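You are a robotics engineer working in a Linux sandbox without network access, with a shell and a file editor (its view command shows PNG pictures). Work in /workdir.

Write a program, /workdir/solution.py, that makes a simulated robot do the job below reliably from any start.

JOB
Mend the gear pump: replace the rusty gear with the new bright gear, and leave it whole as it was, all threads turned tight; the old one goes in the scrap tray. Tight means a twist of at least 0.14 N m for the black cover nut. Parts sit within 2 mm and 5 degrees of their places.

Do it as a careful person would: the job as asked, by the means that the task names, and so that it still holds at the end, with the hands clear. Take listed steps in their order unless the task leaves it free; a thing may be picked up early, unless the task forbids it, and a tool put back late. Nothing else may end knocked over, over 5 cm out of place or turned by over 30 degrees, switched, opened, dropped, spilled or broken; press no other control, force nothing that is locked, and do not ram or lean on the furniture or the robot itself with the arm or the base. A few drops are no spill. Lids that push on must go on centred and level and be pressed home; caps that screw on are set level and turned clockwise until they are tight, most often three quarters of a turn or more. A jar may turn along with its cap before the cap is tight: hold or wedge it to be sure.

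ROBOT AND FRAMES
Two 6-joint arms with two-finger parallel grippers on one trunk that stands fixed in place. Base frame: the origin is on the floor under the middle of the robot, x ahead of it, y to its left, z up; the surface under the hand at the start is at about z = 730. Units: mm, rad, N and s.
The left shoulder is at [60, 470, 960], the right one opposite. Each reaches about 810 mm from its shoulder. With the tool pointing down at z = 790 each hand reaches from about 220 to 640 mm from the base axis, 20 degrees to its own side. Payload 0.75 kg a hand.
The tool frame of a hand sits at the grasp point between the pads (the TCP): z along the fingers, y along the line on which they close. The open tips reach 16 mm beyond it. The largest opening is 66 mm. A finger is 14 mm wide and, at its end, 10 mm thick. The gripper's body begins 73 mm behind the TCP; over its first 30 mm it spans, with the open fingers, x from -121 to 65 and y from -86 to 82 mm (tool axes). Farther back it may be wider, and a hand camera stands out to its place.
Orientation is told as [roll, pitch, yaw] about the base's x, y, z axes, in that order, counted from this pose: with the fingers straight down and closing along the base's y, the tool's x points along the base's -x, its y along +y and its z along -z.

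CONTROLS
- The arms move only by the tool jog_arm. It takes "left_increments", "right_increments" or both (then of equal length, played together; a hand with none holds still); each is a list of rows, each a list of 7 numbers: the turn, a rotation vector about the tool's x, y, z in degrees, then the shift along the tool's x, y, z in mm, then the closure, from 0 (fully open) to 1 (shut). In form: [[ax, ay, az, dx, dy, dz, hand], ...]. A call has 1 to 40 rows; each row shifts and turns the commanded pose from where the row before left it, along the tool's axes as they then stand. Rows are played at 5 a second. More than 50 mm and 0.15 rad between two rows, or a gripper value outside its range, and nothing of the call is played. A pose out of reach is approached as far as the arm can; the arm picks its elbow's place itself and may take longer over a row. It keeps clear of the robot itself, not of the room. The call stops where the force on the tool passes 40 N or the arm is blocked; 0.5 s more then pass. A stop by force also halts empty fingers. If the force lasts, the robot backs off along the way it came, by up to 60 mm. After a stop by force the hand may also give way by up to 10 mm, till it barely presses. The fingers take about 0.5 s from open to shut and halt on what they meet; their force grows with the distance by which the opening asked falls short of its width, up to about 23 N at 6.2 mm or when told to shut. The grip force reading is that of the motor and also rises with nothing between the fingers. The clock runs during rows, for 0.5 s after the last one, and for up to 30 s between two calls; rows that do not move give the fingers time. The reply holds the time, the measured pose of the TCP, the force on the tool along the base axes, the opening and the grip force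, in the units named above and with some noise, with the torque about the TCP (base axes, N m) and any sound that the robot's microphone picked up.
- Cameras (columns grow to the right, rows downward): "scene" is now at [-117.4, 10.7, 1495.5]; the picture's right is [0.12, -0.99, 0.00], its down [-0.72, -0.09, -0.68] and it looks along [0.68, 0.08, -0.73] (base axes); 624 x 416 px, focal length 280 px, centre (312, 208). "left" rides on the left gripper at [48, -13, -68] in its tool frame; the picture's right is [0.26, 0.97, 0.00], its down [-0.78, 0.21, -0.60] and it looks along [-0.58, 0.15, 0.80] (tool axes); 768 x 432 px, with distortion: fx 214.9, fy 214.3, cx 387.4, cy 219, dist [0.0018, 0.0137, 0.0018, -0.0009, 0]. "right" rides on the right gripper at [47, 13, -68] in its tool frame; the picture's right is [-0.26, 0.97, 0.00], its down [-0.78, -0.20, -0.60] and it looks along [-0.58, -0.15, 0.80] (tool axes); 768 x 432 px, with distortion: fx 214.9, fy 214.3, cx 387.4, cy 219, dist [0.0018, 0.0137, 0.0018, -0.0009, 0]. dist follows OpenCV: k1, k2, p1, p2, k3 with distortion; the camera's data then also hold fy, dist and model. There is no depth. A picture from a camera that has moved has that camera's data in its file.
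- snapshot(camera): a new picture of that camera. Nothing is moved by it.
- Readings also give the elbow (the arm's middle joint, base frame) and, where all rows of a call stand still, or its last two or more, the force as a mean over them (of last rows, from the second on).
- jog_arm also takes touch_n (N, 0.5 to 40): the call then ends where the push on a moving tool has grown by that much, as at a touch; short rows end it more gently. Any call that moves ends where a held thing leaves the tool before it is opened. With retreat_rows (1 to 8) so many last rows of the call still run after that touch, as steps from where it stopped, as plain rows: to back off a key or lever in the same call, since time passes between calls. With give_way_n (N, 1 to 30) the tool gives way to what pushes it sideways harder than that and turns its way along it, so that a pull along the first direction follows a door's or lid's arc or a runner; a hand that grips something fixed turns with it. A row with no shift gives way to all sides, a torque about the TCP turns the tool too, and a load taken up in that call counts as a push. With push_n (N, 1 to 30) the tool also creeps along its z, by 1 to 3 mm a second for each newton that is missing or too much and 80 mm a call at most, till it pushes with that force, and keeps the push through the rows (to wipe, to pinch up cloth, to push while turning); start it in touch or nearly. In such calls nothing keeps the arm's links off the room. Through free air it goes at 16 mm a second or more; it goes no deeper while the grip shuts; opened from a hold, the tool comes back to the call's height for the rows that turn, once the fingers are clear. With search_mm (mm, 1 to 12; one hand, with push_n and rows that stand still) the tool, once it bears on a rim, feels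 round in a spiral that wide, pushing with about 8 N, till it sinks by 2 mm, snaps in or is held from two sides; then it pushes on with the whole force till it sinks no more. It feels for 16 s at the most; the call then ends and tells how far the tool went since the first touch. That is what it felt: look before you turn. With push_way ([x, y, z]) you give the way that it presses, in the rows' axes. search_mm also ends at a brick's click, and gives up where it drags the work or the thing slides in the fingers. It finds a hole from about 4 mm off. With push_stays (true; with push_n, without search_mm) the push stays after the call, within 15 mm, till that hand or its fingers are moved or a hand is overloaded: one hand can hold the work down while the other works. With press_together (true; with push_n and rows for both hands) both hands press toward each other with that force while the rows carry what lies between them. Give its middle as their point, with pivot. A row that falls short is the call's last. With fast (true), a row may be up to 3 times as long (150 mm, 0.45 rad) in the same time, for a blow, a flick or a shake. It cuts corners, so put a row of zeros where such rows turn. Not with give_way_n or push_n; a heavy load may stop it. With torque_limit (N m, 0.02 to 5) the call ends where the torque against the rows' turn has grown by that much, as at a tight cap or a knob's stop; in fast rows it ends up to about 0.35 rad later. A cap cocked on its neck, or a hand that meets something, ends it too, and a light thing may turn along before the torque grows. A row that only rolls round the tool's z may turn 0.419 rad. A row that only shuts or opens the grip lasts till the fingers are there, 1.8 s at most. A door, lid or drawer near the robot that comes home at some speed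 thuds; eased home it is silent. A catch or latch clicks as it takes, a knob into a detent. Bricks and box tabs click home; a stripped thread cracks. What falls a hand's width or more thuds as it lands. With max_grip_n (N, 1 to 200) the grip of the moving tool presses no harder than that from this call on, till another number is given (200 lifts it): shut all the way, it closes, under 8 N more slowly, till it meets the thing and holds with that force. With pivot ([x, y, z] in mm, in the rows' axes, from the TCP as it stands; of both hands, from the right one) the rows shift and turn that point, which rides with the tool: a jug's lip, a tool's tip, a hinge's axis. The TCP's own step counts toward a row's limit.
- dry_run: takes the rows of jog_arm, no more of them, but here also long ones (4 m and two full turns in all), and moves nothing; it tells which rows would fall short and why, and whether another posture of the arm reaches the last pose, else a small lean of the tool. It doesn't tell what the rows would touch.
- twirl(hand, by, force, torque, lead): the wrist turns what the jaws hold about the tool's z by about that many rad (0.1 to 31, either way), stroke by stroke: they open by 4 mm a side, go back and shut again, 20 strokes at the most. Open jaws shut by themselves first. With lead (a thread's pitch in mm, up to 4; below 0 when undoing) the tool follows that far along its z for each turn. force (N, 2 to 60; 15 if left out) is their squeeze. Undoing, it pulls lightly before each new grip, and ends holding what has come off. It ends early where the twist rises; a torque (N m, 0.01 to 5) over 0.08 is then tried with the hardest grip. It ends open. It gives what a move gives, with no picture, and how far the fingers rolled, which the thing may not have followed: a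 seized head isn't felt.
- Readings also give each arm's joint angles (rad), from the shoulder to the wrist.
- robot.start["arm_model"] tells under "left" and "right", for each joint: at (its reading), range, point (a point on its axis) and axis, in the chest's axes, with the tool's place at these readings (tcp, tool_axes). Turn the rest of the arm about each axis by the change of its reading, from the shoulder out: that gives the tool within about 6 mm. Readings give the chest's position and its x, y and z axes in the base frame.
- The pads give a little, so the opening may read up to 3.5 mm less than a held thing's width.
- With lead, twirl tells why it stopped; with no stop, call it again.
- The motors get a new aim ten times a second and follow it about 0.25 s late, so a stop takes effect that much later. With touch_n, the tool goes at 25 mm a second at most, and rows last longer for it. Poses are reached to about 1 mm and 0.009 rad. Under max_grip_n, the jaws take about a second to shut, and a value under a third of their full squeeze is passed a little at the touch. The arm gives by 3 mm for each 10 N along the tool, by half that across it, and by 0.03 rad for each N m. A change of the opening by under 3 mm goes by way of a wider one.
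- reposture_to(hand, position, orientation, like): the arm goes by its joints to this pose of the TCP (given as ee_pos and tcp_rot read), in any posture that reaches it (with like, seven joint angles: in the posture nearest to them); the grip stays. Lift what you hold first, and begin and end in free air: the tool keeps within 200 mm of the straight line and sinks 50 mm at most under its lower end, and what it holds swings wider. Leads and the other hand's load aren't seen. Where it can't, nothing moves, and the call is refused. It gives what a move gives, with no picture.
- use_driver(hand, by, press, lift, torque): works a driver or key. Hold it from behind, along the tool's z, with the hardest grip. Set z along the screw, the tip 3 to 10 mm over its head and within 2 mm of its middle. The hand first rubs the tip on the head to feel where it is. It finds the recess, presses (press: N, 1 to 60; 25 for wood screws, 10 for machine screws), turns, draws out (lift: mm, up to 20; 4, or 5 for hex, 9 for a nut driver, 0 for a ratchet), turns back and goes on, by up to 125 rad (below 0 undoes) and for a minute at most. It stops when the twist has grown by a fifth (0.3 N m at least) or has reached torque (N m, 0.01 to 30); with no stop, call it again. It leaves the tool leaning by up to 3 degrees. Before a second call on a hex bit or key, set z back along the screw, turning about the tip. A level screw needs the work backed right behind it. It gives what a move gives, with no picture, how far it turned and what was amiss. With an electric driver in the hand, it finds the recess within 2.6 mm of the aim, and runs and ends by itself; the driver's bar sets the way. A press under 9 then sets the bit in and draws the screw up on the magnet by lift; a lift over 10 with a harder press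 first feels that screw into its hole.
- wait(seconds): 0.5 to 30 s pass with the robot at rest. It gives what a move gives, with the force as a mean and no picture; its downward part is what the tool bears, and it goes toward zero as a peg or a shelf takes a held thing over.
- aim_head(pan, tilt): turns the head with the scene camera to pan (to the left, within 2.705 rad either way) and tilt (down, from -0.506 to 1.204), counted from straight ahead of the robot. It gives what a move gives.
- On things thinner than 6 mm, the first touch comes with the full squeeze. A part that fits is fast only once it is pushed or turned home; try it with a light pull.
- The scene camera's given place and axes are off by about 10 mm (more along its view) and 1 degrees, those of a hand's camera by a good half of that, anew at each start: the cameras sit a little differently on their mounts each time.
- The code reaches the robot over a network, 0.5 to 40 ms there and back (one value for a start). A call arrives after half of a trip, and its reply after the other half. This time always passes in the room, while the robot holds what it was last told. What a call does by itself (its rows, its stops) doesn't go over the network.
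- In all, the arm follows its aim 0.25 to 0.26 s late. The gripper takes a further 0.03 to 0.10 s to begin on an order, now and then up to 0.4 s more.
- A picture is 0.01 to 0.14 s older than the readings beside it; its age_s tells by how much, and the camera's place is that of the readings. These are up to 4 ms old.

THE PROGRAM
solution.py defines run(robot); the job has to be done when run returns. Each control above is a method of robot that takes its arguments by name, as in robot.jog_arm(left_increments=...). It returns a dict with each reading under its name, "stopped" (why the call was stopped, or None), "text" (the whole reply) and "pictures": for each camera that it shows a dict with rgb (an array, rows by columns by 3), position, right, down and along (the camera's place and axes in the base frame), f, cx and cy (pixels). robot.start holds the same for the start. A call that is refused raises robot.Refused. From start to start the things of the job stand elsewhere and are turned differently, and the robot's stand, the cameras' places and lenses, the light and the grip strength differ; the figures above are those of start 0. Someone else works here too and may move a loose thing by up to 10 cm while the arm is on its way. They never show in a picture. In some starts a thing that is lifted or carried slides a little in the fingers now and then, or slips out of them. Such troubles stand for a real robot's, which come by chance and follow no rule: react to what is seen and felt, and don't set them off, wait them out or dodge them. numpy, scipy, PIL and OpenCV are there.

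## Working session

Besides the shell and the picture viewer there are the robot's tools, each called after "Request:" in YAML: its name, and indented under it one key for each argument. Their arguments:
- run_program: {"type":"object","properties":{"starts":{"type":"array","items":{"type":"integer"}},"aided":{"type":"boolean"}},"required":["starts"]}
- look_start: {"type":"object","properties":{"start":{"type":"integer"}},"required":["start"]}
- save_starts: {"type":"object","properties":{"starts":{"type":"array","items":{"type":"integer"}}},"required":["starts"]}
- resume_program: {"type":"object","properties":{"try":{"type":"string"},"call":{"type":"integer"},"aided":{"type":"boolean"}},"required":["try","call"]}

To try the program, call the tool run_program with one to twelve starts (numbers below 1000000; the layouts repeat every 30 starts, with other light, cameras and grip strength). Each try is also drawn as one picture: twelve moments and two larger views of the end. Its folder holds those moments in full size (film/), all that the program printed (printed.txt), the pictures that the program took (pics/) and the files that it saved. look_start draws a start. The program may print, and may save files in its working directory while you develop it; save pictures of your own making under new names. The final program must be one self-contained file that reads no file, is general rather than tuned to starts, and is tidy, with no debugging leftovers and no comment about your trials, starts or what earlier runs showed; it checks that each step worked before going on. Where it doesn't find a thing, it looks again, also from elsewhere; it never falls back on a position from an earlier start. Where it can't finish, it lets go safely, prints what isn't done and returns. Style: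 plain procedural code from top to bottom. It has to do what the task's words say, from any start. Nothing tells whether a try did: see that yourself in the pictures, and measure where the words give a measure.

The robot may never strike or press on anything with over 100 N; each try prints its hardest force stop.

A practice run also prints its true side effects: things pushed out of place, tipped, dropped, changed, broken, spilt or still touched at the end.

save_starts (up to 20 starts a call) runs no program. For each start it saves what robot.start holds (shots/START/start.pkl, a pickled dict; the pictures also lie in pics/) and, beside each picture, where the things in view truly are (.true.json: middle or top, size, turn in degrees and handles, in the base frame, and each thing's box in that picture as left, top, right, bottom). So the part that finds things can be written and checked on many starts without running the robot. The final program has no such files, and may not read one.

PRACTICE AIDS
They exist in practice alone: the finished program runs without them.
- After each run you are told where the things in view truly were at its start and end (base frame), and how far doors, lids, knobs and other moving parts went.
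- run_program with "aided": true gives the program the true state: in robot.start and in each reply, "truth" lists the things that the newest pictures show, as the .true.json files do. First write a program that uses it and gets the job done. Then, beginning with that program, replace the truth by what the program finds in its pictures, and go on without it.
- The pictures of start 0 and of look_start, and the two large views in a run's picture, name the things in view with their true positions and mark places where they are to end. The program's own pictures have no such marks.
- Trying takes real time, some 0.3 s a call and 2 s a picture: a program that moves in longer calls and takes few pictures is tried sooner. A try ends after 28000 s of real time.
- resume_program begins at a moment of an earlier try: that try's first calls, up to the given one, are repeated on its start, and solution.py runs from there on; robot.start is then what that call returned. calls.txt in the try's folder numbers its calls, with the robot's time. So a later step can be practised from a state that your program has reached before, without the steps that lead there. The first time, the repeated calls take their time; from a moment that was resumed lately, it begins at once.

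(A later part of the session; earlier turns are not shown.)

Request:
run_program:
  starts: [2,16,25,3,12,9]
  aided: true

```text
start 2: the program ran to its end; ended at 1465 s after 936 calls; force stops 0; side effects: none; picture: runs/024_start2/film.png
truly, at the start (base frame, mm): bright gear middle [444.0, -81.0, 764.0], turned -92.0 degrees; blue gear housing middle [425.0, 70.0, 792.0], turned -90.0 degrees; gold pump cover middle [425.0, 70.0, 814.0], turned -90.0 degrees; black cover nut middle [425.0, 116.0, 827.0], turned -90.0 degrees; black cover nut middle [407.0, 27.0, 827.0], turned -90.0 degrees; black cover nut middle [442.0, 27.0, 827.0], turned -90.0 degrees; scrap tray top [309.0, -153.0, 734.0], turned -101.0 degrees; yellow nut driver middle [495.0, 230.0, 804.0], turned -90.0 degrees; scrap tray middle [309.0, -153.0, 744.0], turned -101.0 degrees; gear carton middle [444.0, -81.0, 740.0], turned -92.0 degrees; forged piston middle [315.0, -341.0, 791.0], turned -90.0 degrees; gear pump leaflet middle [660.0, -3.0, 863.0], turned -87.0 degrees; black guide plate middle [293.0, 478.0, 764.0], turned -90.0 degrees; rocker stud middle [285.0, 538.0, 761.0], turned 90.0 degrees; red pin button middle [315.0, -447.0, 747.0], turned 90.0 degrees; rocker stud middle [285.0, 574.0, 761.0], turned 90.0 degrees
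truly, at the end (base frame, mm): blue gear housing middle [425.0, 70.0, 792.0], turned -90.0 degrees; gold pump cover middle [425.0, 70.0, 814.0], turned -90.0 degrees; black cover nut middle [425.0, 116.0, 827.0], turned 132.0 degrees; black cover nut middle [407.0, 27.0, 827.0], turned -172.0 degrees; black cover nut middle [442.0, 27.0, 827.0], turned 130.0 degrees; rusty gear middle [310.0, -153.0, 748.0], turned 54.0 degrees; scrap tray top [309.0, -153.0, 734.0], turned -101.0 degrees; forged piston middle [315.0, -341.0, 791.0], turned -90.0 degrees; black guide plate middle [293.0, 478.0, 764.0], turned -90.0 degrees; rocker stud middle [285.0, 538.0, 761.0], turned 90.0 degrees; red pin button middle [315.0, -447.0, 747.0], turned 90.0 degrees; steel wrist pin middle [315.0, -495.0, 769.0], turned 90.0 degrees; rocker stud middle [285.0, 574.0, 761.0], turned 90.0 degrees; scrap tray middle [309.0, -153.0, 744.0], turned -101.0 degrees; silver spring retainer middle [285.0, 615.0, 758.0], turned 90.0 degrees; yellow nut driver middle [495.0, 230.0, 804.0], turned -90.0 degrees
The first nut is tight: 0.28 N m at the wrist.
The second nut is tight: 0.29 N m at the wrist.
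The third nut is tight: 0.28 N m at the wrist.
calls 936 cpu 141

start 16: the program ran to its end; ended at 1396 s after 925 calls; force stops 0; side effects: none; picture: runs/024_start16/film.png
truly, at the start (base frame, mm): bright gear middle [533.0, -61.0, 764.0], turned -67.0 degrees; blue gear housing middle [425.0, 71.0, 792.0], turned -90.0 degrees; gold pump cover middle [425.0, 71.0, 814.0], turned -90.0 degrees; black cover nut middle [425.0, 116.0, 827.0], turned -90.0 degrees; black cover nut middle [407.0, 27.0, 827.0], turned -90.0 degrees; black cover nut middle [442.0, 27.0, 827.0], turned -90.0 degrees; scrap tray top [307.0, -74.0, 734.0], turned -67.0 degrees; yellow nut driver middle [495.0, 230.0, 804.0], turned -90.0 degrees; scrap tray middle [307.0, -74.0, 744.0], turned -67.0 degrees; black guide plate middle [293.0, 478.0, 764.0], turned -90.0 degrees; forged piston middle [315.0, -341.0, 791.0], turned -90.0 degrees; gear carton middle [533.0, -61.0, 740.0], turned -67.0 degrees; rocker stud middle [285.0, 538.0, 761.0], turned 90.0 degrees; rocker stud middle [285.0, 574.0, 761.0], turned 90.0 degrees
truly, at the end (base frame, mm): blue gear housing middle [425.0, 71.0, 792.0], turned -90.0 degrees; gold pump cover middle [426.0, 71.0, 814.0], turned -90.0 degrees; black cover nut middle [425.0, 116.0, 827.0], turned 132.0 degrees; black cover nut middle [407.0, 27.0, 827.0], turned 114.0 degrees; black cover nut middle [442.0, 27.0, 827.0], turned 124.0 degrees; rusty gear middle [308.0, -79.0, 748.0], turned 40.0 degrees; scrap tray top [307.0, -74.0, 734.0], turned -67.0 degrees; forged piston middle [315.0, -341.0, 791.0], turned -90.0 degrees; black guide plate middle [293.0, 478.0, 764.0], turned -90.0 degrees; red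 pin button middle [315.0, -447.0, 747.0], turned 90.0 degrees; steel wrist pin middle [315.0, -495.0, 769.0], turned 90.0 degrees; rocker stud middle [285.0, 538.0, 761.0], turned 90.0 degrees; rocker stud middle [285.0, 574.0, 761.0], turned 90.0 degrees; yellow nut driver middle [495.0, 230.0, 804.0], turned -90.0 degrees; scrap tray middle [307.0, -74.0, 744.0], turned -67.0 degrees; bushed connecting rod middle [315.0, -702.0, 742.0], turned -90.0 degrees
The first nut is tight: 0.26 N m at the wrist.
The second nut is tight: 0.26 N m at the wrist.
The third nut is tight: 0.26 N m at the wrist.
calls 925 cpu 104

start 25: the program ran to its end; ended at 1543 s after 1017 calls; force stops 0; side effects: none; picture: runs/024_start25/film.png
truly, at the start (base frame, mm): bright gear middle [473.0, -19.0, 764.0], turned -96.0 degrees; blue gear housing middle [475.0, 120.0, 792.0], turned -90.0 degrees; gold pump cover middle [475.0, 120.0, 814.0], turned -90.0 degrees; black cover nut middle [475.0, 166.0, 827.0], turned -90.0 degrees; black cover nut middle [457.0, 77.0, 827.0], turned -90.0 degrees; black cover nut middle [492.0, 77.0, 827.0], turned -90.0 degrees; scrap tray top [298.0, 54.0, 734.0], turned -98.0 degrees; yellow nut driver middle [545.0, 280.0, 804.0], turned -90.0 degrees; scrap tray middle [298.0, 54.0, 744.0], turned -98.0 degrees; forged piston middle [365.0, -291.0, 791.0], turned -90.0 degrees; black guide plate middle [343.0, 528.0, 764.0], turned -90.0 degrees; gear carton middle [473.0, -19.0, 740.0], turned -96.0 degrees; gear pump leaflet middle [725.0, 148.0, 863.0], turned -79.0 degrees; rocker stud middle [335.0, 588.0, 761.0], turned 90.0 degrees; rocker stud middle [335.0, 624.0, 761.0], turned 90.0 degrees
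truly, at the end (base frame, mm): blue gear housing middle [475.0, 120.0, 792.0], turned -90.0 degrees; gold pump cover middle [475.0, 120.0, 814.0], turned -90.0 degrees; black cover nut middle [493.0, 77.0, 827.0], turned -159.0 degrees; rusty gear middle [298.0, 54.0, 748.0], turned -20.0 degrees; scrap tray top [298.0, 54.0, 734.0], turned -98.0 degrees; forged piston middle [365.0, -291.0, 791.0], turned -90.0 degrees; steel wrist pin middle [365.0, -445.0, 769.0], turned 90.0 degrees; red pin button middle [365.0, -397.0, 747.0], turned 90.0 degrees; black guide plate middle [343.0, 528.0, 764.0], turned -90.0 degrees; rocker stud middle [335.0, 588.0, 761.0], turned 90.0 degrees; rocker stud middle [335.0, 624.0, 761.0], turned 90.0 degrees; yellow nut driver middle [545.0, 280.0, 804.0], turned -90.0 degrees; silver spring retainer middle [335.0, 665.0, 758.0], turned 90.0 degrees; scrap tray middle [298.0, 54.0, 744.0], turned -98.0 degrees; bushed connecting rod middle [365.0, -652.0, 742.0], turned -90.0 degrees; black valve spring middle [335.0, 757.0, 771.0], turned 90.0 degrees
The first nut is tight: 0.27 N m at the wrist.
The second nut is tight: 0.26 N m at the wrist.
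The third nut is tight: 0.26 N m at the wrist.
calls 1017 cpu 123

start 3: the program ran to its end; ended at 1371 s after 899 calls; force stops 0; side effects: none; picture: runs/024_start3/film.png
truly, at the start (base frame, mm): bright gear middle [553.0, 39.0, 764.0], turned -68.0 degrees; blue gear housing middle [475.0, 170.0, 792.0], turned -90.0 degrees; gold pump cover middle [475.0, 170.0, 814.0], turned -90.0 degrees; black cover nut middle [475.0, 216.0, 827.0], turned -90.0 degrees; black cover nut middle [457.0, 127.0, 827.0], turned -90.0 degrees; scrap tray top [410.0, -31.0, 734.0], turned 121.0 degrees; yellow nut driver middle [545.0, 330.0, 804.0], turned -90.0 degrees; scrap tray middle [410.0, -31.0, 744.0], turned 121.0 degrees; forged piston middle [365.0, -241.0, 791.0], turned -90.0 degrees; gear carton middle [553.0, 39.0, 740.0], turned -68.0 degrees; red pin button middle [365.0, -347.0, 747.0], turned 90.0 degrees; black guide plate middle [343.0, 578.0, 764.0], turned -90.0 degrees; gear pump leaflet middle [730.0, 173.0, 863.0], turned -92.0 degrees; steel wrist pin middle [365.0, -395.0, 769.0], turned 90.0 degrees
truly, at the end (base frame, mm): blue gear housing middle [475.0, 170.0, 792.0], turned -90.0 degrees; gold pump cover middle [476.0, 171.0, 814.0], turned -90.0 degrees; black cover nut middle [458.0, 127.0, 827.0], turned 138.0 degrees; black cover nut middle [492.0, 127.0, 827.0], turned 139.0 degrees; rusty gear middle [411.0, -33.0, 748.0], turned 16.0 degrees; scrap tray top [410.0, -31.0, 734.0], turned 121.0 degrees; forged piston middle [365.0, -241.0, 791.0], turned -90.0 degrees; steel wrist pin middle [365.0, -395.0, 769.0], turned 90.0 degrees; red pin button middle [365.0, -347.0, 747.0], turned 90.0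 degrees; black guide plate middle [343.0, 578.0, 764.0], turned -90.0 degrees; yellow nut driver middle [545.0, 330.0, 804.0], turned -90.0 degrees; rocker stud middle [335.0, 638.0, 761.0], turned 90.0 degrees; rocker stud middle [335.0, 674.0, 761.0], turned 90.0 degrees; bushed connecting rod middle [365.0, -602.0, 742.0], turned -90.0 degrees; silver spring retainer middle [335.0, 715.0, 758.0], turned 90.0 degrees; scrap tray middle [410.0, -31.0, 744.0], turned 121.0 degrees
The first nut is tight: 0.32 N m at the wrist.
The second nut is tight: 0.27 N m at the wrist.
The third nut is tight: 0.28 N m at the wrist.
calls 899 cpu 114

start 12: the program ran to its end; ended at 1430 s after 901 calls; force stops 0; side effects: none; picture: runs/024_start12/film.png
truly, at the start (base frame, mm): bright gear middle [504.0, -35.0, 764.0], turned -112.0 degrees; blue gear housing middle [475.0, 120.0, 792.0], turned -90.0 degrees; gold pump cover middle [475.0, 120.0, 814.0], turned -90.0 degrees; black cover nut middle [475.0, 166.0, 827.0], turned -90.0 degrees; scrap tray top [384.0, -86.0, 734.0], turned -89.0 degrees; scrap tray middle [384.0, -86.0, 744.0], turned -89.0 degrees; forged piston middle [365.0, -291.0, 791.0], turned -90.0 degrees; gear carton middle [504.0, -35.0, 740.0], turned -112.0 degrees; yellow nut driver middle [545.0, 280.0, 804.0], turned -90.0 degrees; red pin button middle [365.0, -397.0, 747.0], turned 90.0 degrees; steel wrist pin middle [365.0, -445.0, 769.0], turned 90.0 degrees; gear pump leaflet middle [722.0, -2.0, 863.0], turned -107.0 degrees; black guide plate middle [343.0, 528.0, 764.0], turned -90.0 degrees
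truly, at the end (base frame, mm): blue gear housing middle [475.0, 120.0, 792.0], turned -90.0 degrees; gold pump cover middle [475.0, 120.0, 814.0], turned -90.0 degrees; black cover nut middle [492.0, 77.0, 827.0], turned -164.0 degrees; rusty gear middle [382.0, -86.0, 748.0], turned -1.0 degrees; scrap tray top [384.0, -86.0, 734.0], turned -89.0 degrees; forged piston middle [365.0, -291.0, 791.0], turned -90.0 degrees; steel wrist pin middle [365.0, -445.0, 769.0], turned 90.0 degrees; red pin button middle [365.0, -397.0, 747.0], turned 90.0 degrees; black guide plate middle [343.0, 528.0, 764.0], turned -90.0 degrees; rocker stud middle [335.0, 588.0, 761.0], turned 90.0 degrees; rocker stud middle [335.0, 624.0, 761.0], turned 90.0 degrees; yellow nut driver middle [545.0, 280.0, 804.0], turned -90.0 degrees; scrap tray middle [384.0, -86.0, 744.0], turned -89.0 degrees; silver spring retainer middle [335.0, 665.0, 758.0], turned 90.0 degrees; bushed connecting rod middle [365.0, -652.0, 742.0], turned -90.0 degrees; gear carton middle [504.0, -35.0, 740.0], turned -112.0 degrees
The first nut is tight: 0.28 N m at the wrist.
The second nut is tight: 0.28 N m at the wrist.
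The third nut is tight: 0.27 N m at the wrist.
calls 901 cpu 160

start 9: the program ran to its end; ended at 1395 s after 916 calls; force stops 0; side effects: none; picture: runs/024_start9/film.png
truly, at the start (base frame, mm): bright gear middle [500.0, -129.0, 764.0], turned -77.0 degrees; blue gear housing middle [475.0, 70.0, 792.0], turned -90.0 degrees; gold pump cover middle [475.0, 70.0, 814.0], turned -90.0 degrees; black cover nut middle [475.0, 116.0, 827.0], turned -90.0 degrees; black cover nut middle [457.0, 27.0, 827.0], turned -90.0 degrees; black cover nut middle [492.0, 27.0, 827.0], turned -90.0 degrees; scrap tray top [312.0, -56.0, 734.0], turned -96.0 degrees; yellow nut driver middle [545.0, 230.0, 804.0], turned -90.0 degrees; scrap tray middle [312.0, -56.0, 744.0], turned -96.0 degrees; gear carton middle [500.0, -129.0, 740.0], turned -77.0 degrees; forged piston middle [365.0, -341.0, 791.0], turned -90.0 degrees; black guide plate middle [343.0, 478.0, 764.0], turned -90.0 degrees; rocker stud middle [335.0, 538.0, 761.0], turned 90.0 degrees; rocker stud middle [335.0, 574.0, 761.0], turned 90.0 degrees
truly, at the end (base frame, mm): blue gear housing middle [475.0, 70.0, 792.0], turned -90.0 degrees; gold pump cover middle [475.0, 70.0, 814.0], turned -90.0 degrees; black cover nut middle [492.0, 27.0, 827.0], turned -167.0 degrees; rusty gear middle [312.0, -57.0, 748.0], turned -10.0 degrees; scrap tray top [312.0, -56.0, 734.0], turned -96.0 degrees; forged piston middle [365.0, -341.0, 791.0], turned -90.0 degrees; red pin button middle [365.0, -447.0, 747.0], turned 90.0 degrees; black guide plate middle [343.0, 478.0, 764.0], turned -90.0 degrees; steel wrist pin middle [365.0, -495.0, 769.0], turned 90.0 degrees;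 rocker stud middle [335.0, 538.0, 761.0], turned 90.0 degrees; rocker stud middle [335.0, 574.0, 761.0], turned 90.0 degrees; silver spring retainer middle [335.0, 615.0, 758.0], turned 90.0 degrees; yellow nut driver middle [545.0, 230.0, 804.0], turned -90.0 degrees; scrap tray middle [312.0, -56.0, 744.0], turned -96.0 degrees; gear carton middle [500.0, -129.0, 740.0], turned -77.0 degrees; black valve spring middle [335.0, 707.0, 771.0], turned 90.0 degrees
The first nut is tight: 0.26 N m at the wrist.
The second nut is tight: 0.27 N m at the wrist.
The third nut is tight: 0.27 N m at the wrist.
calls 916 cpu 110
```

```bash
cd /workdir; for s in 2 16 25 3 12 9; do echo "== $s"; grep -E "bores|LOST|regrip|fail|scrapped|set down|tall" runs/024_start$s/notes.txt | cut -c1-170; done
```

```text
== 2
46: tall [(array([ 74.59, 158.73]), (22, 22)), (array([ -98.5 , -532.36]), array([19.5, 30. ])), (array([ -10.  , -469.36]), array([144.,  93.])), (array([-125.5 ,  445.6
78: set down new gear [ 1.08 -0.76  2.56] 0.41 [-147.19 -115.74  -22.92    0.42   -0.46   29.91]
163: set down first nut [-0.73  0.58 -0.92] 0.22 [-128.09   86.27  -27.69   -0.79    0.61    1.44]
187: regrip [-0.04  0.42 -3.14]
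229: regrip [1.97 0.35 3.26]
270: set down second nut [ 0.33 -1.1  -1.57] 0.33 [-91.06  85.44 -27.88  -0.88   0.21   1.26]
339: regrip [-0.87 -0.2  -3.54]
355: set down third nut [-0.88  1.2  -2.04] 0.09 [-162.19   86.12  -28.57   -0.62    0.83    0.88]
360: bores 1.33
360: bores 1.33
362: bores 1.26
362: bores 1.26
390: set down cover [ 1.18  0.31 -0.3 ] 0.44 [-111.46  251.75  -29.42   -0.64    0.07    1.6 ]
438: set down housing [ 0.91 -0.45  0.97] 0.64 [-113.74  157.84  -25.05   -0.47   -0.62    1.19]
471: LOST old gear [-149.81  -44.03   43.33    1.46    0.08  -29.28] ['[-163, -62, -33] y46 t0']
513: set down old gear [ 0.01 -0.87  1.25] 0.9 [-126.56 -243.47  -17.9     0.75   -7.76   18.15]
518: scrapped ['[-115, -223, -29] y54 t0'] ['[-116, -223, -33] y-101 t0']
518: MARK scrapped
629: bores 1.21
629: bores 1.21
631: bores 1.32
631: bores 1.32
671: bores 1.2
671: bores 1.2
894: regrip [ 0.5  -0.61  2.75]
899: regrip [ 0.71 -0.86  3.9 ]
909: regrip [ 0.14 -0.8   3.03]
== 16
46: tall [(array([ 71.99, 158.6 ]), (22, 22)), (array([ -11.38, -471.06]), array([138. , 103.5])), (array([ -93.88, -519.06]), array([19.5, 28.5])), (array([-131.38,  439
82: set down new gear [-0.03  1.77 -0.98] 0.74 [-149.7   -33.26  -26.25    4.2   -13.7    31.17]
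171: set down first nut [ 0.99 -1.29 -0.89] 0.59 [-126.16   82.36  -28.5    -0.7    -0.15   -0.94]
198: regrip [0.84 0.28 2.56]
271: set down second nut [-0.42  0.15 -0.65] 0.3 [-162.06   84.    -27.79   -0.2     1.13   -0.65]
298: regrip [-0.54  0.12 -3.15]
303: regrip [ 0.54  0.67 -3.4 ]
314: regrip [-1.06  0.4   2.47]
352: regrip [0.93 0.82 4.62]
357: regrip [0.72 0.46 3.18]
382: set down third nut [-0.73  0.24 -1.19] 0.27 [-87.4   83.42 -31.02  -0.64  -0.31  -0.43]
387: bores 1.32
387: bores 1.32
389: bores 1.23
389: bores 1.23
416: set down cover [-0.59  0.51 -0.03] 0.15 [-111.45  249.23  -29.92   -0.22   -0.82   -0.57]
459: set down housing [ 0.74 -0.25  1.28] 0.37 [-112.16  158.44  -24.13   -0.44   -0.61   -0.61]
507: set down old gear [ 0.45 -1.87  2.35] 5.78 [-119.67 -145.1   -19.45   -5.5    -2.     20.8 ]
512: scrapped ['[-117, -150, -29] y40 t0'] ['[-118, -145, -33] y-67 t0']
512: MARK scrapped
620: bores 1.22
620: bores 1.22
622: bores 1.32
622: bores 1.32
662: bores 1.21
662: bores 1.21
872: regrip [0.78 0.6  2.53]
== 25
46: tall [(array([ 77.23, 159.76]), (22, 22)), (array([-107.71, -600.33]), array([21. , 19.5])), (array([ -38.71, -495.33]), array([120. , 124.5])), (array([-106.21, -522
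101: set down new gear [ 0.76  0.19 -0.87] 0.75 [-202.16 -178.29  -25.75    2.02   -7.76   28.11]
128: regrip [-0.58 -0.03 -3.34]
160: regrip [-0.61 -0.11 -3.14]
203: set down first nut [ 0.6  -1.21 -0.93] 0.15 [-126.21   83.21  -28.54   -0.36    0.85    0.36]
264: regrip [2.54 0.88 3.17]
298: set down second nut [ 1.91 -1.49 -0.22] 0.8 [-162.5    83.04  -27.63   -1.32    1.13    0.4 ]
318: regrip [-1.57  0.31 -7.09]
344: regrip [-0.24  0.46 -3.1 ]
370: regrip [-1.36 -0.11 -5.33]
406: set down third nut [ 0.59  0.09 -0.94] 0.7 [-88.45  84.87 -26.57  -0.84   0.44   0.19]
411: bores 1.3
411: bores 1.3
413: bores 1.29
413: bores 1.29
438: set down cover [ 1.69 -0.6   0.5 ] 0.39 [-108.71  248.99  -18.56   -0.21    1.58   -0.05]
480: set down housing [0.27 0.15 0.8 ] 0.17 [-111.48  159.63  -24.81    0.22   -0.4     0.32]
530: set down old gear [ 0.22 -0.34 -0.42] 0.3 [-178.55  -65.27   -8.36   -0.35   -0.82  -42.46]
535: scrapped ['[-177, -66, -29] y-20 t0'] ['[-177, -66, -33] y-98 t0']
535: MARK scrapped
574: set down new gear [ 0.18 -0.27 -1.02] 0.15 [-200.2  -177.44  -23.86    0.23   -0.19   28.04]
687: bores 1.21
687: bores 1.21
689: bores 1.31
689: bores 1.31
732: bores 1.14
732: bores 1.14
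987: regrip [ 0.07 -0.92  4.42]
== 3
46: tall [(array([ 48.61, 140.8 ]), (22, 22)), (array([ -32.89, -516.7 ]), array([115.5, 145.5])), (array([ -92.89, -612.7 ]), array([19.5, 22.5])), (array([ -94.39, -528
80: set down new gear [ 1.72 -2.52  1.97] 0.46 [-191.08 -216.23  -25.77  -27.77  -17.89 -115.54]
166: set down first nut [-0.86 -0.21 -0.45] 0.05 [-127.2    83.28  -27.42   -0.89    1.18    0.52]
253: set down second nut [ 0.18 -1.14 -0.58] 0.38 [-165.54   82.1   -28.75   -1.28    0.71    0.29]
335: set down third nut [ 1.29 -0.02 -1.94] 1.71 [-201.3    82.82  -27.64   -1.32   -1.67    0.62]
340: bores 1.27
340: bores 1.27
342: bores 1.22
342: bores 1.22
371: set down cover [1.17 0.46 1.05] 0.31 [-168.75  248.69  -29.72   -1.63    5.99    0.68]
413: set down housing [ 1.09 -0.33  0.08] 0.35 [-110.41  158.3   -23.95   -0.44   -0.15    0.57]
456: set down old gear [-0.53  0.28 11.09] 11.39 [ -68.95 -198.91  -11.25   -9.11   -6.38   -3.53]
461: scrapped ['[-64, -203, -29] y16 t0'] ['[-65, -201, -33] y121 t0']
461: MARK scrapped
584: bores 1.17
584: bores 1.17
586: bores 1.28
586: bores 1.28
636: bores 1.15
636: bores 1.15
== 12
46: tall [(array([ 69.69, 161.81]), (22, 22)), (array([ -83.61, -607.09]), array([16.5, 10.5])), (array([ -29.61, -497.59]), array([112.5, 120. ])), (array([ -85.11, -533
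83: set down new gear [ 0.64  0.63 -0.51] 0.56 [-195.18 -177.29  -27.91   14.91   -7.56  130.71]
179: set down first nut [-0.36 -0.43 -1.28] 0.08 [-126.03   85.61  -28.2    -1.38    0.77    0.27]
270: set down second nut [ 1.77 -1.39 -0.79] 0.69 [-160.44   84.6   -27.31   -1.61    0.9     0.46]
338: regrip [-1.76  0.36 -5.1 ]
366: set down third nut [ 2.88  0.04 -2.07] 0.49 [-87.24  86.1  -27.79  -0.29   2.39   0.51]
371: bores 1.28
371: bores 1.28
373: bores 1.23
373: bores 1.23
402: set down cover [ 2.04 -0.81 -0.15] 0.1 [-110.06  247.58  -30.67    0.39    2.11    0.03]
444: set down housing [0.46 0.41 1.22] 0.36 [-115.66  158.82  -25.63   -0.6    -0.15    0.08]
487: set down old gear [ 0.15 -1.64  8.42] 19.83 [ -94.09 -203.35  -18.3   -14.79  -14.26  -24.87]
492: scrapped ['[-93, -206, -29] y-1 t0'] ['[-91, -206, -33] y-89 t0']
492: MARK scrapped
598: bores 1.19
598: bores 1.19
600: bores 1.28
600: bores 1.28
642: bores 1.21
642: bores 1.21
862: regrip [ 0.96 -0.83  2.4 ]
== 9
46: tall [(array([ 77.82, 164.56]), (22, 22)), (array([ -44.18, -481.94]), array([112.5, 102. ])), (array([-135.68,  439.06]), array([30., 57.])), (array([  5.32, 457.06]
77: set down new gear [0.27 0.23 2.12] 0.51 [-208.58  -16.    -23.32    1.     -1.37   31.49]
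171: set down first nut [ 0.01  0.48 -1.64] 0.3 [-125.12   85.72  -30.38   -1.2     0.39   -0.98]
223: regrip [ 1.62 -0.13  5.16]
227: regrip [ 0.02  0.09 -3.12]
256: regrip [0.5  0.17 3.25]
278: set down second nut [-1.5   1.95 -1.72] 0.22 [-163.03   87.8   -30.51   -0.18   -1.07   -1.46]
345: regrip [-1.16 -0.42 -4.45]
368: set down third nut [ 1.83 -1.44 -1.03] 0.15 [-87.99  82.82 -30.3   -1.23   0.81  -1.5 ]
373: bores 1.3
373: bores 1.3
375: bores 1.2
375: bores 1.2
404: set down cover [ 0.39  0.02 -0.91] 0.29 [-111.76  249.96  -29.87    0.02   -0.19   -1.57]
446: set down housing [ 0.62 -1.31  0.66] 0.38 [-110.51  158.53  -24.71    0.04   -0.65   -1.4 ]
486: set down old gear [-0.7  -1.45  8.7 ] 1.89 [-164.62 -124.53  -12.89   -1.49   -1.31  -29.4 ]
491: scrapped ['[-163, -127, -29] y-10 t0'] ['[-163, -126, -33] y-96 t0']
491: MARK scrapped
613: bores 1.23
613: bores 1.23
615: bores 1.31
615: bores 1.31
661: bores 1.16
661: bores 1.16
814: regrip [-0.03  0.92  2.57]
```

View /workdir/runs/024_start25/film.png

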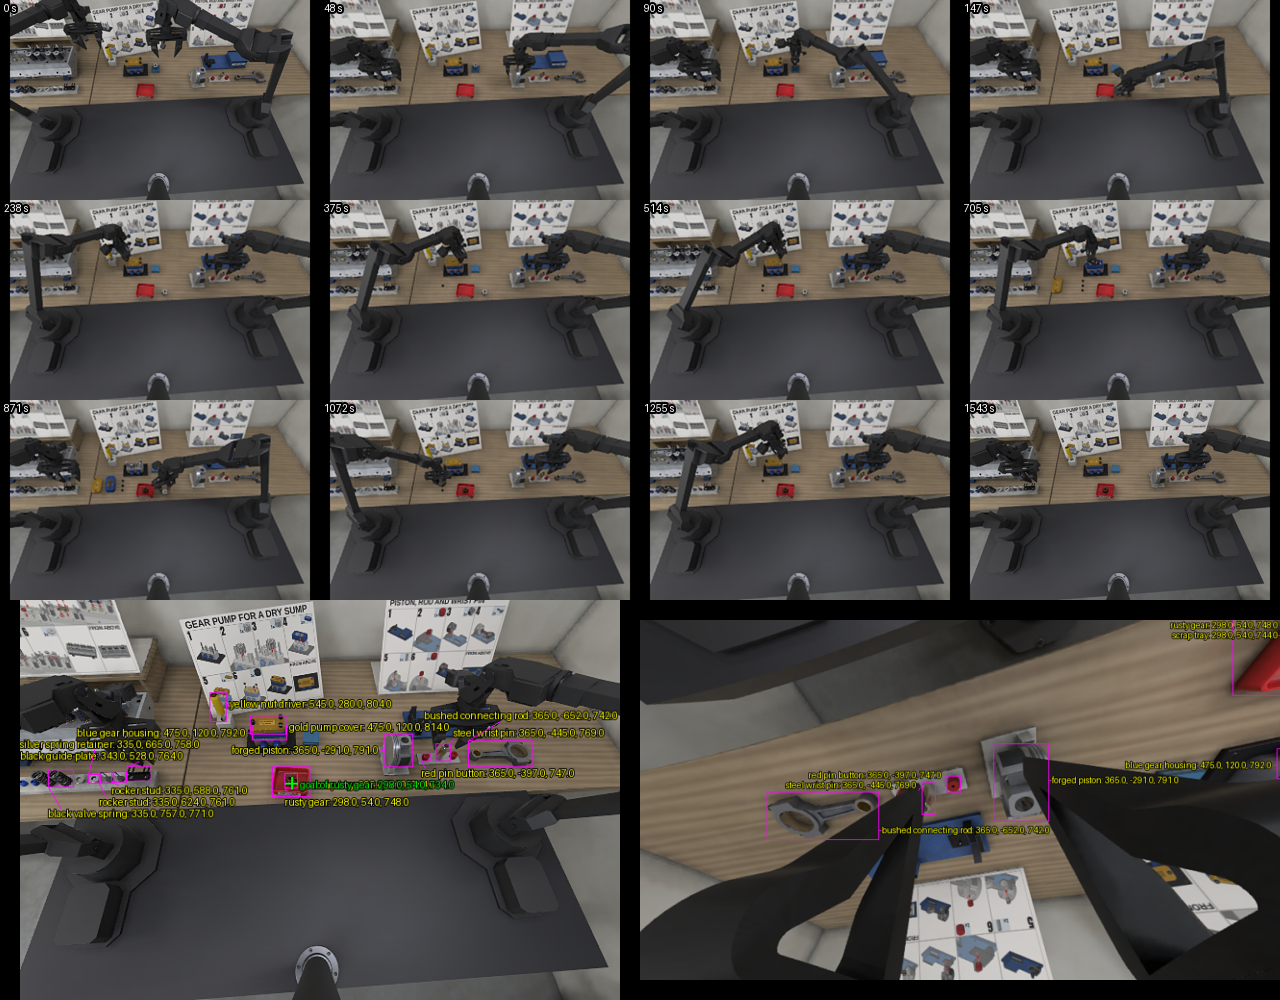

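```bash
cd /workdir && awk -F: '$1>=530 && $1<=640' runs/024_start25/notes.txt | cut -c1-220; echo; awk -F: '$1>=440 && $1<=520' runs/024_start2/notes.txt | cut -c1-220; echo;  awk -F: '$1>=450 && $1<=492' runs/024_start9/notes.txt | cut -c1-220
```

```text
530: load old gear 0.94 [0.06 0.86 0.05] [-1.23  0.14 35.38]
530: set down old gear [ 0.22 -0.34 -0.42] 0.3 [-178.55  -65.27   -8.36   -0.35   -0.82  -42.46]
535: sight old gear [(1.0, array([-175.62,  -66.18,  -44.31]), 34, 0), (1.0, array([-175.41,  -66.15,  -44.9 ]), 34, 0)] ['[-177, -66, -29] y-20 t0']
535: scrapped ['[-177, -66, -29] y-20 t0'] ['[-177, -66, -33] y-98 t0']
535: MARK scrapped
537: sight new gear [(0.96, array([-186.32, -247.01,  -48.84]), 10, 0), (0.96, array([-186.88, -246.32,  -47.54]), 10, 0)] ['[-185, -253, -33] y-116 t0']
540: sight new gear [(1.0, array([-180.11, -258.61,  -46.73]), 10, 0), (0.99, array([-180.66, -258.41,  -45.46]), 10, 0)] ['[0, 16, 15] y-91 t0', '[-181, -269, -33] y-116 t0']
542: sight new gear [(0.93, array([-180.38, -259.16,  -46.94]), 10, 0)] ['[0, 16, 15] y-91 t0', '[-181, -269, -33] y-116 t0']
556: at grip new gear [-0.    0.11 -0.13  0.12  0.11  0.03] [-180.37 -259.28  -24.81   -0.17   -0.03   64.07]
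559: load new gear 0.9 [0.3  0.15 0.21] [-0.51 -0.01 24.5 ]
561: load new gear 0.94 [ 0.05 -0.06 -0.1 ] [-0.84 -0.09 24.91]
563: load new gear 0.93 [-0.13 -0.05  0.03] [-0.52 -0.01 24.49]
574: load new gear 0.94 [-0.15  0.   -0.06] [-0.52  0.06 24.47]
574: set down new gear [ 0.18 -0.27 -1.02] 0.15 [-200.2  -177.44  -23.86    0.23   -0.19   28.04]
580: sight new gear [(1.0, array([-200.3 , -187.53,  -48.69]), 9, 0), (0.99, array([-200.55, -187.5 ,  -47.91]), 10, 0)] ['[0, 16, 15] y-91 t0', '[-200, -187, -33] y-152 t0']
582: sight new gear [(0.94, array([-200.12, -187.11,  -48.78]), 9, 0)] ['[0, 16, 15] y-91 t0', '[-200, -187, -33] y-152 t0']
595: at grip new gear [ 0.13 -1.1  -0.16 -0.08  0.31 -0.09] [-200.26 -186.01  -26.63    0.15   -0.28  -26.25]
598: load new gear 0.93 [-0.17 -0.19 -0.34] [-1.55  0.34 22.25]
600: load new gear 0.89 [ 0.54 -0.23  0.34] [-1.87  0.13 22.53]
602: load new gear 1.0 [-0.53  0.23 -0.39] [-1.71  0.3  22.45]
621: lowered new gear (0, 0, 0) [  0.54  -0.25   0.11   0.12  -0.52 -72.05] [ 3.6 -1.9 13. ]
622: load new gear 0.97 [ 0.31 -0.04  0.22] [-1.52  0.16 22.11]
623:    height 1.3 ['[0, 16, 15] y-91 t0', '[0, -16, 16] y144 t0']
627: sight new gear [(0.83, array([ -0.13, -17.28,  -0.79]), 18, 0)] ['[0, 16, 15] y-91 t0', '[0, -16, 15] y144 t0']
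627: MARK gear_in
629: sight housing [(0.94, array([-113.42,  159.59,  -45.94]), 90, 0), (0.67, array([-113.42,  159.59,  -45.73]), -90, 0)] ['[-114, 160, -33] y1 t0']
631: sight housing [(0.92, array([-113.69,  159.99,  -45.48]), 90, 0), (0.65, array([-113.66,  159.98,  -45.4 ]), -90, 0)] ['[-114, 160, -33] y1 t0']

441: MARK open
445: sight old gear [(0.87, array([ -0.3 , -16.56,  -0.49]), 16, 0)] ['[0, -16, 15] y-72 t0']
447: sight old gear [(0.89, array([  0.64, -16.85,   0.06]), 16, 0)] ['[0, -16, 15] y-72 t0']
464: at grip old gear [-0.66  0.28  0.46  0.57  0.1   0.21] [  1.3  -17.12  21.6   -0.36  -0.54 -90.73]
467: load old gear 0.92 [ 0.27  0.09 -1.86] [ 0.86  0.06 21.69]
469: load old gear 0.9 [-0.04  0.02 -0.03] [ 0.64  0.14 21.94]
471: LOST old gear [-149.81  -44.03   43.33    1.46    0.08  -29.28] ['[-163, -62, -33] y46 t0']
476: sight old gear [(0.9, array([-125.34,  -27.34,  -47.89]), 28, 0), (0.9, array([-126.12,  -27.39,  -46.43]), 28, 0)] ['[-124, -13, -33] y47 t0']
478: sight old gear [(0.91, array([-117.64,  -13.95,  -46.98]), 28, 0)] ['[-116, -3, -33] y47 t0']
480: sight old gear [(0.9, array([-117.08,  -10.87,  -47.37]), 28, 0), (0.87, array([-117.59,  -10.81,  -46.  ]), 28, 0)] ['[-116, -3, -33] y47 t0']
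482: sight old gear [(0.96, array([-117.03,  -12.63,  -46.34]), 28, 0)] ['[-116, -3, -33] y47 t0']
493: at grip old gear [ 1.09  3.41 -0.25  0.47  0.1   0.25] [-118.98  -16.25  -24.14    0.2    -6.92   11.35]
496: load old gear 0.93 [-0.34  0.32  0.05] [ 2.55 -0.31 23.91]
498: load old gear 0.89 [-0.29 -0.35 -0.14] [ 2.46 -0.13 23.73]
500: sight tray [(0.93, array([-125.26, -242.92,  -52.14]), 168, 0), (0.93, array([-125.26, -242.92,  -52.14]), -12, 0)] ['[-116, -223, -33] y-101 t0']
502: load old gear 0.93 [0.13 0.54 0.13] [ 2.28 -0.28 24.36]
513: load old gear 0.96 [ 0.55 -0.57 -0.11] [ 2.11 -0.51 24.09]
513: set down old gear [ 0.01 -0.87  1.25] 0.9 [-126.56 -243.47  -17.9     0.75   -7.76   18.15]
518: sight old gear [(0.99, array([-124.22, -242.74,  -47.13]), -1, 0), (0.96, array([-124.61, -242.67,  -45.99]), -1, 0)] ['[-115, -223, -29] y54 t0']
518: scrapped ['[-115, -223, -29] y54 t0'] ['[-116, -223, -33] y-101 t0']
518: MARK scrapped

453: sight old gear [(0.93, array([  0.58, -15.91,  -0.84]), 19, 0)] ['[0, -16, 15] y-72 t0']
455: sight old gear [(0.92, array([ -0.01, -16.35,   0.61]), 19, 0)] ['[0, -16, 15] y-72 t0']
469: at grip old gear [ 0.98 -1.51  3.22 -0.31 -0.23 -0.31] [ -0.95 -14.82  19.39   0.07   0.42 -89.59]
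472: load old gear 0.94 [-0.    0.25 -1.83] [-0.82 -0.13 21.64]
474: load old gear 0.9 [-0.06 -0.22 -0.1 ] [-1.21 -0.02 21.98]
476: sight tray [(0.79, array([-162.68, -124.23,  -48.79]), 175, 0), (0.79, array([-162.68, -124.23,  -48.79]), -5, 0)] ['[-163, -126, -33] y-96 t0']
478: load old gear 0.93 [0.17 0.14 0.19] [-0.85 -0.12 21.63]
486: load old gear 0.94 [-0.32  0.    0.03] [-0.98  0.03 21.74]
486: set down old gear [-0.7  -1.45  8.7 ] 1.89 [-164.62 -124.53  -12.89   -1.49   -1.31  -29.4 ]
491: sight old gear [(1.0, array([-163.03, -125.71,  -44.86]), 9, 0), (1.0, array([-162.88, -125.67,  -45.33]), 9, 0)] ['[-163, -127, -29] y-10 t0']
491: scrapped ['[-163, -127, -29] y-10 t0'] ['[-163, -126, -33] y-96 t0']
491: MARK scrapped
```

```bash
cd /workdir && cat dev/rl.py; python dev/rl.py 024_start9 474 488 right
```

```text
import sys,pickle,numpy as np,cv2,glob,os,re,types
np.set_printoptions(precision=2,suppress=True,linewidth=220)
def lib():
    src=''.join(open(f).read() for f in sorted(glob.glob('/workdir/src/*.py')))
    m=types.ModuleType('S'); m.say=print; m.mark=lambda n:None; exec(compile(re.sub(r'#D ','',src),'lib','exec'),m.__dict__); open('/tmp/lib.py','w').write(src); return m
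def folder(r): return r if os.path.isdir(str(r)) else sorted(glob.glob('/workdir/runs/%s*'%r))[0]
def load(r): return pickle.load(open(folder(r)+'/log.pkl','rb'))
def pic(S,e):
    hands,world=pickle.loads(e['state'])
    for h in hands: S.HAND[h].clear(); S.HAND[h].update(hands[h],views=[])
    S.WORLD.clear(); S.WORLD.update(world)
    c=e['args']['camera']; p=dict(e['reply']['pictures'][c]); p['rgb']=cv2.imdecode(p['rgb'],1); p['image']=p['rgb'].astype(np.float32)
    if c!='scene' and 'mount' in S.HAND[c]: S.hide_fingers(c,p)
    return p
def draw(S,p,view,sc=1.5,crop=(130,0,640,330)):
    l,t,r,b=crop; im=cv2.resize(p['rgb'][t:b,l:r,::-1].copy(),None,fx=sc,fy=sc,interpolation=cv2.INTER_CUBIC)
    f=lambda u:tuple((((u-[l,t]+.5)*sc-.5)*8).round().astype(int).tolist())
    if 'met' in p:
        P,E,ok=p['met']; U=S.project(p,S.put(view,P))
        for u,e,o in zip(U,E,ok):
            cv2.circle(im,f(u),8,(0,255,0) if o else (0,0,255),-1,cv2.LINE_AA,3)
            if not o: cv2.line(im,f(u),f(e),(255,0,255),1,cv2.LINE_AA,3)
    return im
def sheet(ims,c,out='/tmp/a.png',labels=None):
    h=max(i.shape[0] for i in ims); w=max(i.shape[1] for i in ims)
    ims=[cv2.copyMakeBorder(np.ascontiguousarray(i),0,h-i.shape[0],0,w-i.shape[1],cv2.BORDER_CONSTANT) for i in ims]
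    for i,l in zip(ims,labels or []): cv2.putText(i,str(l),(2,14),0,.5,(0,255,255),1)
    ims+=[ims[0]*0]*(-len(ims)%c); cv2.imwrite(out,np.vstack([np.hstack(ims[i:i+c]) for i in range(0,len(ims),c)]))
if __name__=='__main__':
    L=load(sys.argv[1]); a,b=int(sys.argv[2]),int(sys.argv[3]); h=sys.argv[4] if len(sys.argv)>4 else 'left'; mode=sys.argv[5] if len(sys.argv)>5 else 'c'
    S=lib(); pq=None
    for e in L:
        r=e['reply']
        if h+'_joint angles' not in r:
            if a<=e['n']<=b: print(e['n'],'snap',e['args']['camera'])
            continue
        q=np.array(r[h+'_joint angles'])[[0,1,3,4,5,6]]
        if a<=e['n']<=b:
            rows=e['args'].get(h+'_increments',[]); opt={k:v for k,v in e['args'].items() if 'increments' not in k}
            if mode=='j': print(e['n'],e['stack'][-3:-1],len(rows),'q',q,'dq',np.round((q-(pq if pq is not None else q))*1000),'lag before',np.round((e['aim'][h]-(pq if pq is not None else q))*1000))
            else: print(e['n'],e['name'][:5],e['stack'][-2],len(rows),'P',e['tool'][h][:3,3].round(1),np.degrees(S.Rot.from_matrix(e['tool'][h][:3,:3]@S.DOWN).as_rotvec()).round(1),'F',r[h+'_ft_force'],'T',r[h+'_wrist_torque'],'w',r[h+'_grip_width'],r[h+'_grasp_force'],opt or '',r['stopped'] or '',[l for l in r['text'].split('\n') if not re.match('(time|left|right|chest|head|truth)',l)] or '')
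        pq=q
474 snap left
475 jog_a play 0 P [ 268.2 -341.3  963.2] [ 1.2 -0.6  0. ] F [-0.2, -0.4, 0.6] T [0.01, 0.0, -0.06] w 54.1 0.2   
476 snap left
477 jog_a play 0 P [ 268.2 -341.3  963.2] [ 1.2 -0.6  0. ] F [0.0, -1.0, -1.2] T [0.0, -0.01, 0.01] w 54.1 0.0   
478 snap left
479 jog_a play 0 P [ 268.2 -341.3  963.2] [ 1.2 -0.6  0. ] F [-0.8, 0.2, 0.4] T [-0.03, 0.03, 0.0] w 54.1 0.0   
480 jog_a play 0 P [ 268.2 -341.3  963.2] [ 1.2 -0.6  0. ] F [-1.0, -0.5, 0.0] T [-0.01, 0.01, 0.01] w 54.1 0.0   
481 jog_a play 0 P [ 268.2 -341.3  963.2] [ 1.2 -0.6  0. ] F [0.8, 0.1, 0.3] T [-0.03, 0.02, 0.0] w 54.1 0.0   
482 jog_a play 0 P [ 268.2 -341.3  963.2] [ 1.2 -0.6  0. ] F [-0.5, -0.3, -0.8] T [-0.03, 0.01, 0.01] w 54.1 0.1   
483 jog_a play 0 P [ 268.2 -341.3  963.2] [ 1.2 -0.6  0. ] F [0.5, 0.1, 0.6] T [0.02, -0.04, -0.03] w 54.1 0.0   
484 jog_a play 0 P [ 268.2 -341.3  963.2] [ 1.2 -0.6  0. ] F [0.5, 0.0, 0.8] T [0.01, -0.02, 0.02] w 54.1 0.0   
485 jog_a play 0 P [ 268.2 -341.3  963.2] [ 1.2 -0.6  0. ] F [0.3, 0.3, 0.7] T [0.0, 0.03, 0.02] w 54.1 0.1   
486 snap left
487 jog_a play 0 P [ 268.2 -341.3  963.2] [ 1.2 -0.6  0. ] F [0.6, -0.2, 1.0] T [-0.03, 0.0, 0.0] w 54.1 0.0   
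488 jog_a play 0 P [ 268.2 -341.3  963.2] [ 1.2 -0.6  0. ] F [-0.1, -0.3, 0.2] T [0.02, 0.0, -0.02] w 54.1 0.0   
```

```bash
cd /workdir && python dev/rl.py 024_start9 474 488 left | cut -c1-200; python dev/rl.py 024_start2 466 476 left | cut -c1-300
```

```text
474 snap left
475 jog_a play 18 P [328.2 -45.4 835.8] [ 0.1 -0.6 -0.1] F [1.2, -2.4, 0.8] T [0.14, 0.08, -0.06] w 37.4 33.2   
476 snap left
477 jog_a play 10 P [332.4 -43.  781.4] [  0.5  -0.1 -27.9] F [1.0, -3.7, 0.7] T [0.16, 0.05, 0.0] w 37.4 33.2   
478 snap left
479 jog_a play 2 P [328.5 -41.  772.4] [ -0.3  -0.3 -28.1] F [7.7, -12.1, -3.4] T [0.14, 0.07, 0.02] w 37.4 32.8   
480 jog_a play 2 P [329.4 -41.8 771. ] [ -0.6  -0.7 -28. ] F [2.6, -3.6, -3.7] T [0.11, 0.12, 0.02] w 37.4 33.3   
481 jog_a play 2 P [329.6 -43.9 767.7] [ -1.2  -1.4 -28. ] F [7.1, -12.5, -3.7] T [0.13, 0.07, -0.04] w 37.4 33.3   
482 jog_a play 2 P [330.1 -43.9 766.6] [ -1.5  -1.4 -28.1] F [5.9, -12.4, -4.2] T [0.17, 0.04, -0.01] w 37.4 33.4   
483 jog_a play 2 P [330.4 -42.  764. ] [ -1.4  -1.3 -27.8] F [6.5, -12.0, -4.0] T [0.14, 0.07, -0.05] w 37.4 33.1   
484 jog_a play 2 P [329.8 -41.2 761.2] [ -1.5  -1.3 -27.8] F [6.8, -13.1, -4.1] T [0.16, 0.04, -0.03] w 37.4 33.1   
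485 jog_a play 2 P [329.  -44.4 764.3] [ -1.5  -1.3 -28.1] F [-5.2, 12.2, 0.2] T [-0.11, -0.04, -0.01] w 37.4 33.0   
486 snap left
487 jog_a play 1 P [329.5 -44.4 763.7] [ -1.4  -1.4 -28.1] F [3.6, -7.7, -1.8] T [0.15, 0.09, 0.01] w 37.4 33.5   
488 jog_a play 3 P [329.3 -44.1 763.1] [ -1.4  -1.4 -28.1] F [4.5, -9.2, -2.4] T [0.13, 0.08, 0.01] w 54.2 0.0   
466 jog_a play 3 P [425.3  45.4 798. ] [ -0.5  -0.3 -92.1] F [-2.8, 0.8, 0.6] T [0.01, -0.06, 0.02] w 37.4 32.8   
467 snap left
468 jog_a play 16 P [426.2  44.4 868.3] [ -0.5  -0.7 -92.1] F [-0.6, 0.5, -5.8] T [-0.14, -0.1, -0.03] w 37.4 33.7   
469 snap left
470 jog_a play 17 P [274.3  21.6 819.5] [  1.5   0.1 -30.5] F [-0.5, 0.3, -3.5] T [-0.14, -0.05, 0.01] w 0.0 25.6  stopped in row 15 (left hand): the held thing left the tool; the commanded pose is now the measured one ['heard: thud', 'stopped in row 15 (left hand): the held thing left the tool; the
471 snap left
472 jog_a play 3 P [274.6  20.8 821.5] [  1.3  -0.1 -30.5] F [0.8, -0.7, -3.6] T [0.05, 0.06, 0.05] w 53.5 0.2   
473 jog_a play 6 P [277.   16.4 887.9] [ -0.6  -1.7 -30.4] F [-0.7, 0.7, -3.7] T [-0.18, -0.02, 0.02] w 53.5 0.1   
474 jog_a play 16 P [258.5 377.8 967. ] [-2.7 -1.2 -0.2] F [5.6, -3.0, 0.9] T [0.0, -0.19, -0.03] w 53.5 0.0   
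475 jog_a play 0 P [257.4 378.7 966.2] [-2.6 -1.  -0.1] F [4.1, -1.4, -0.6] T [0.01, -0.16, -0.02] w 53.5 0.0   
476 snap right
```

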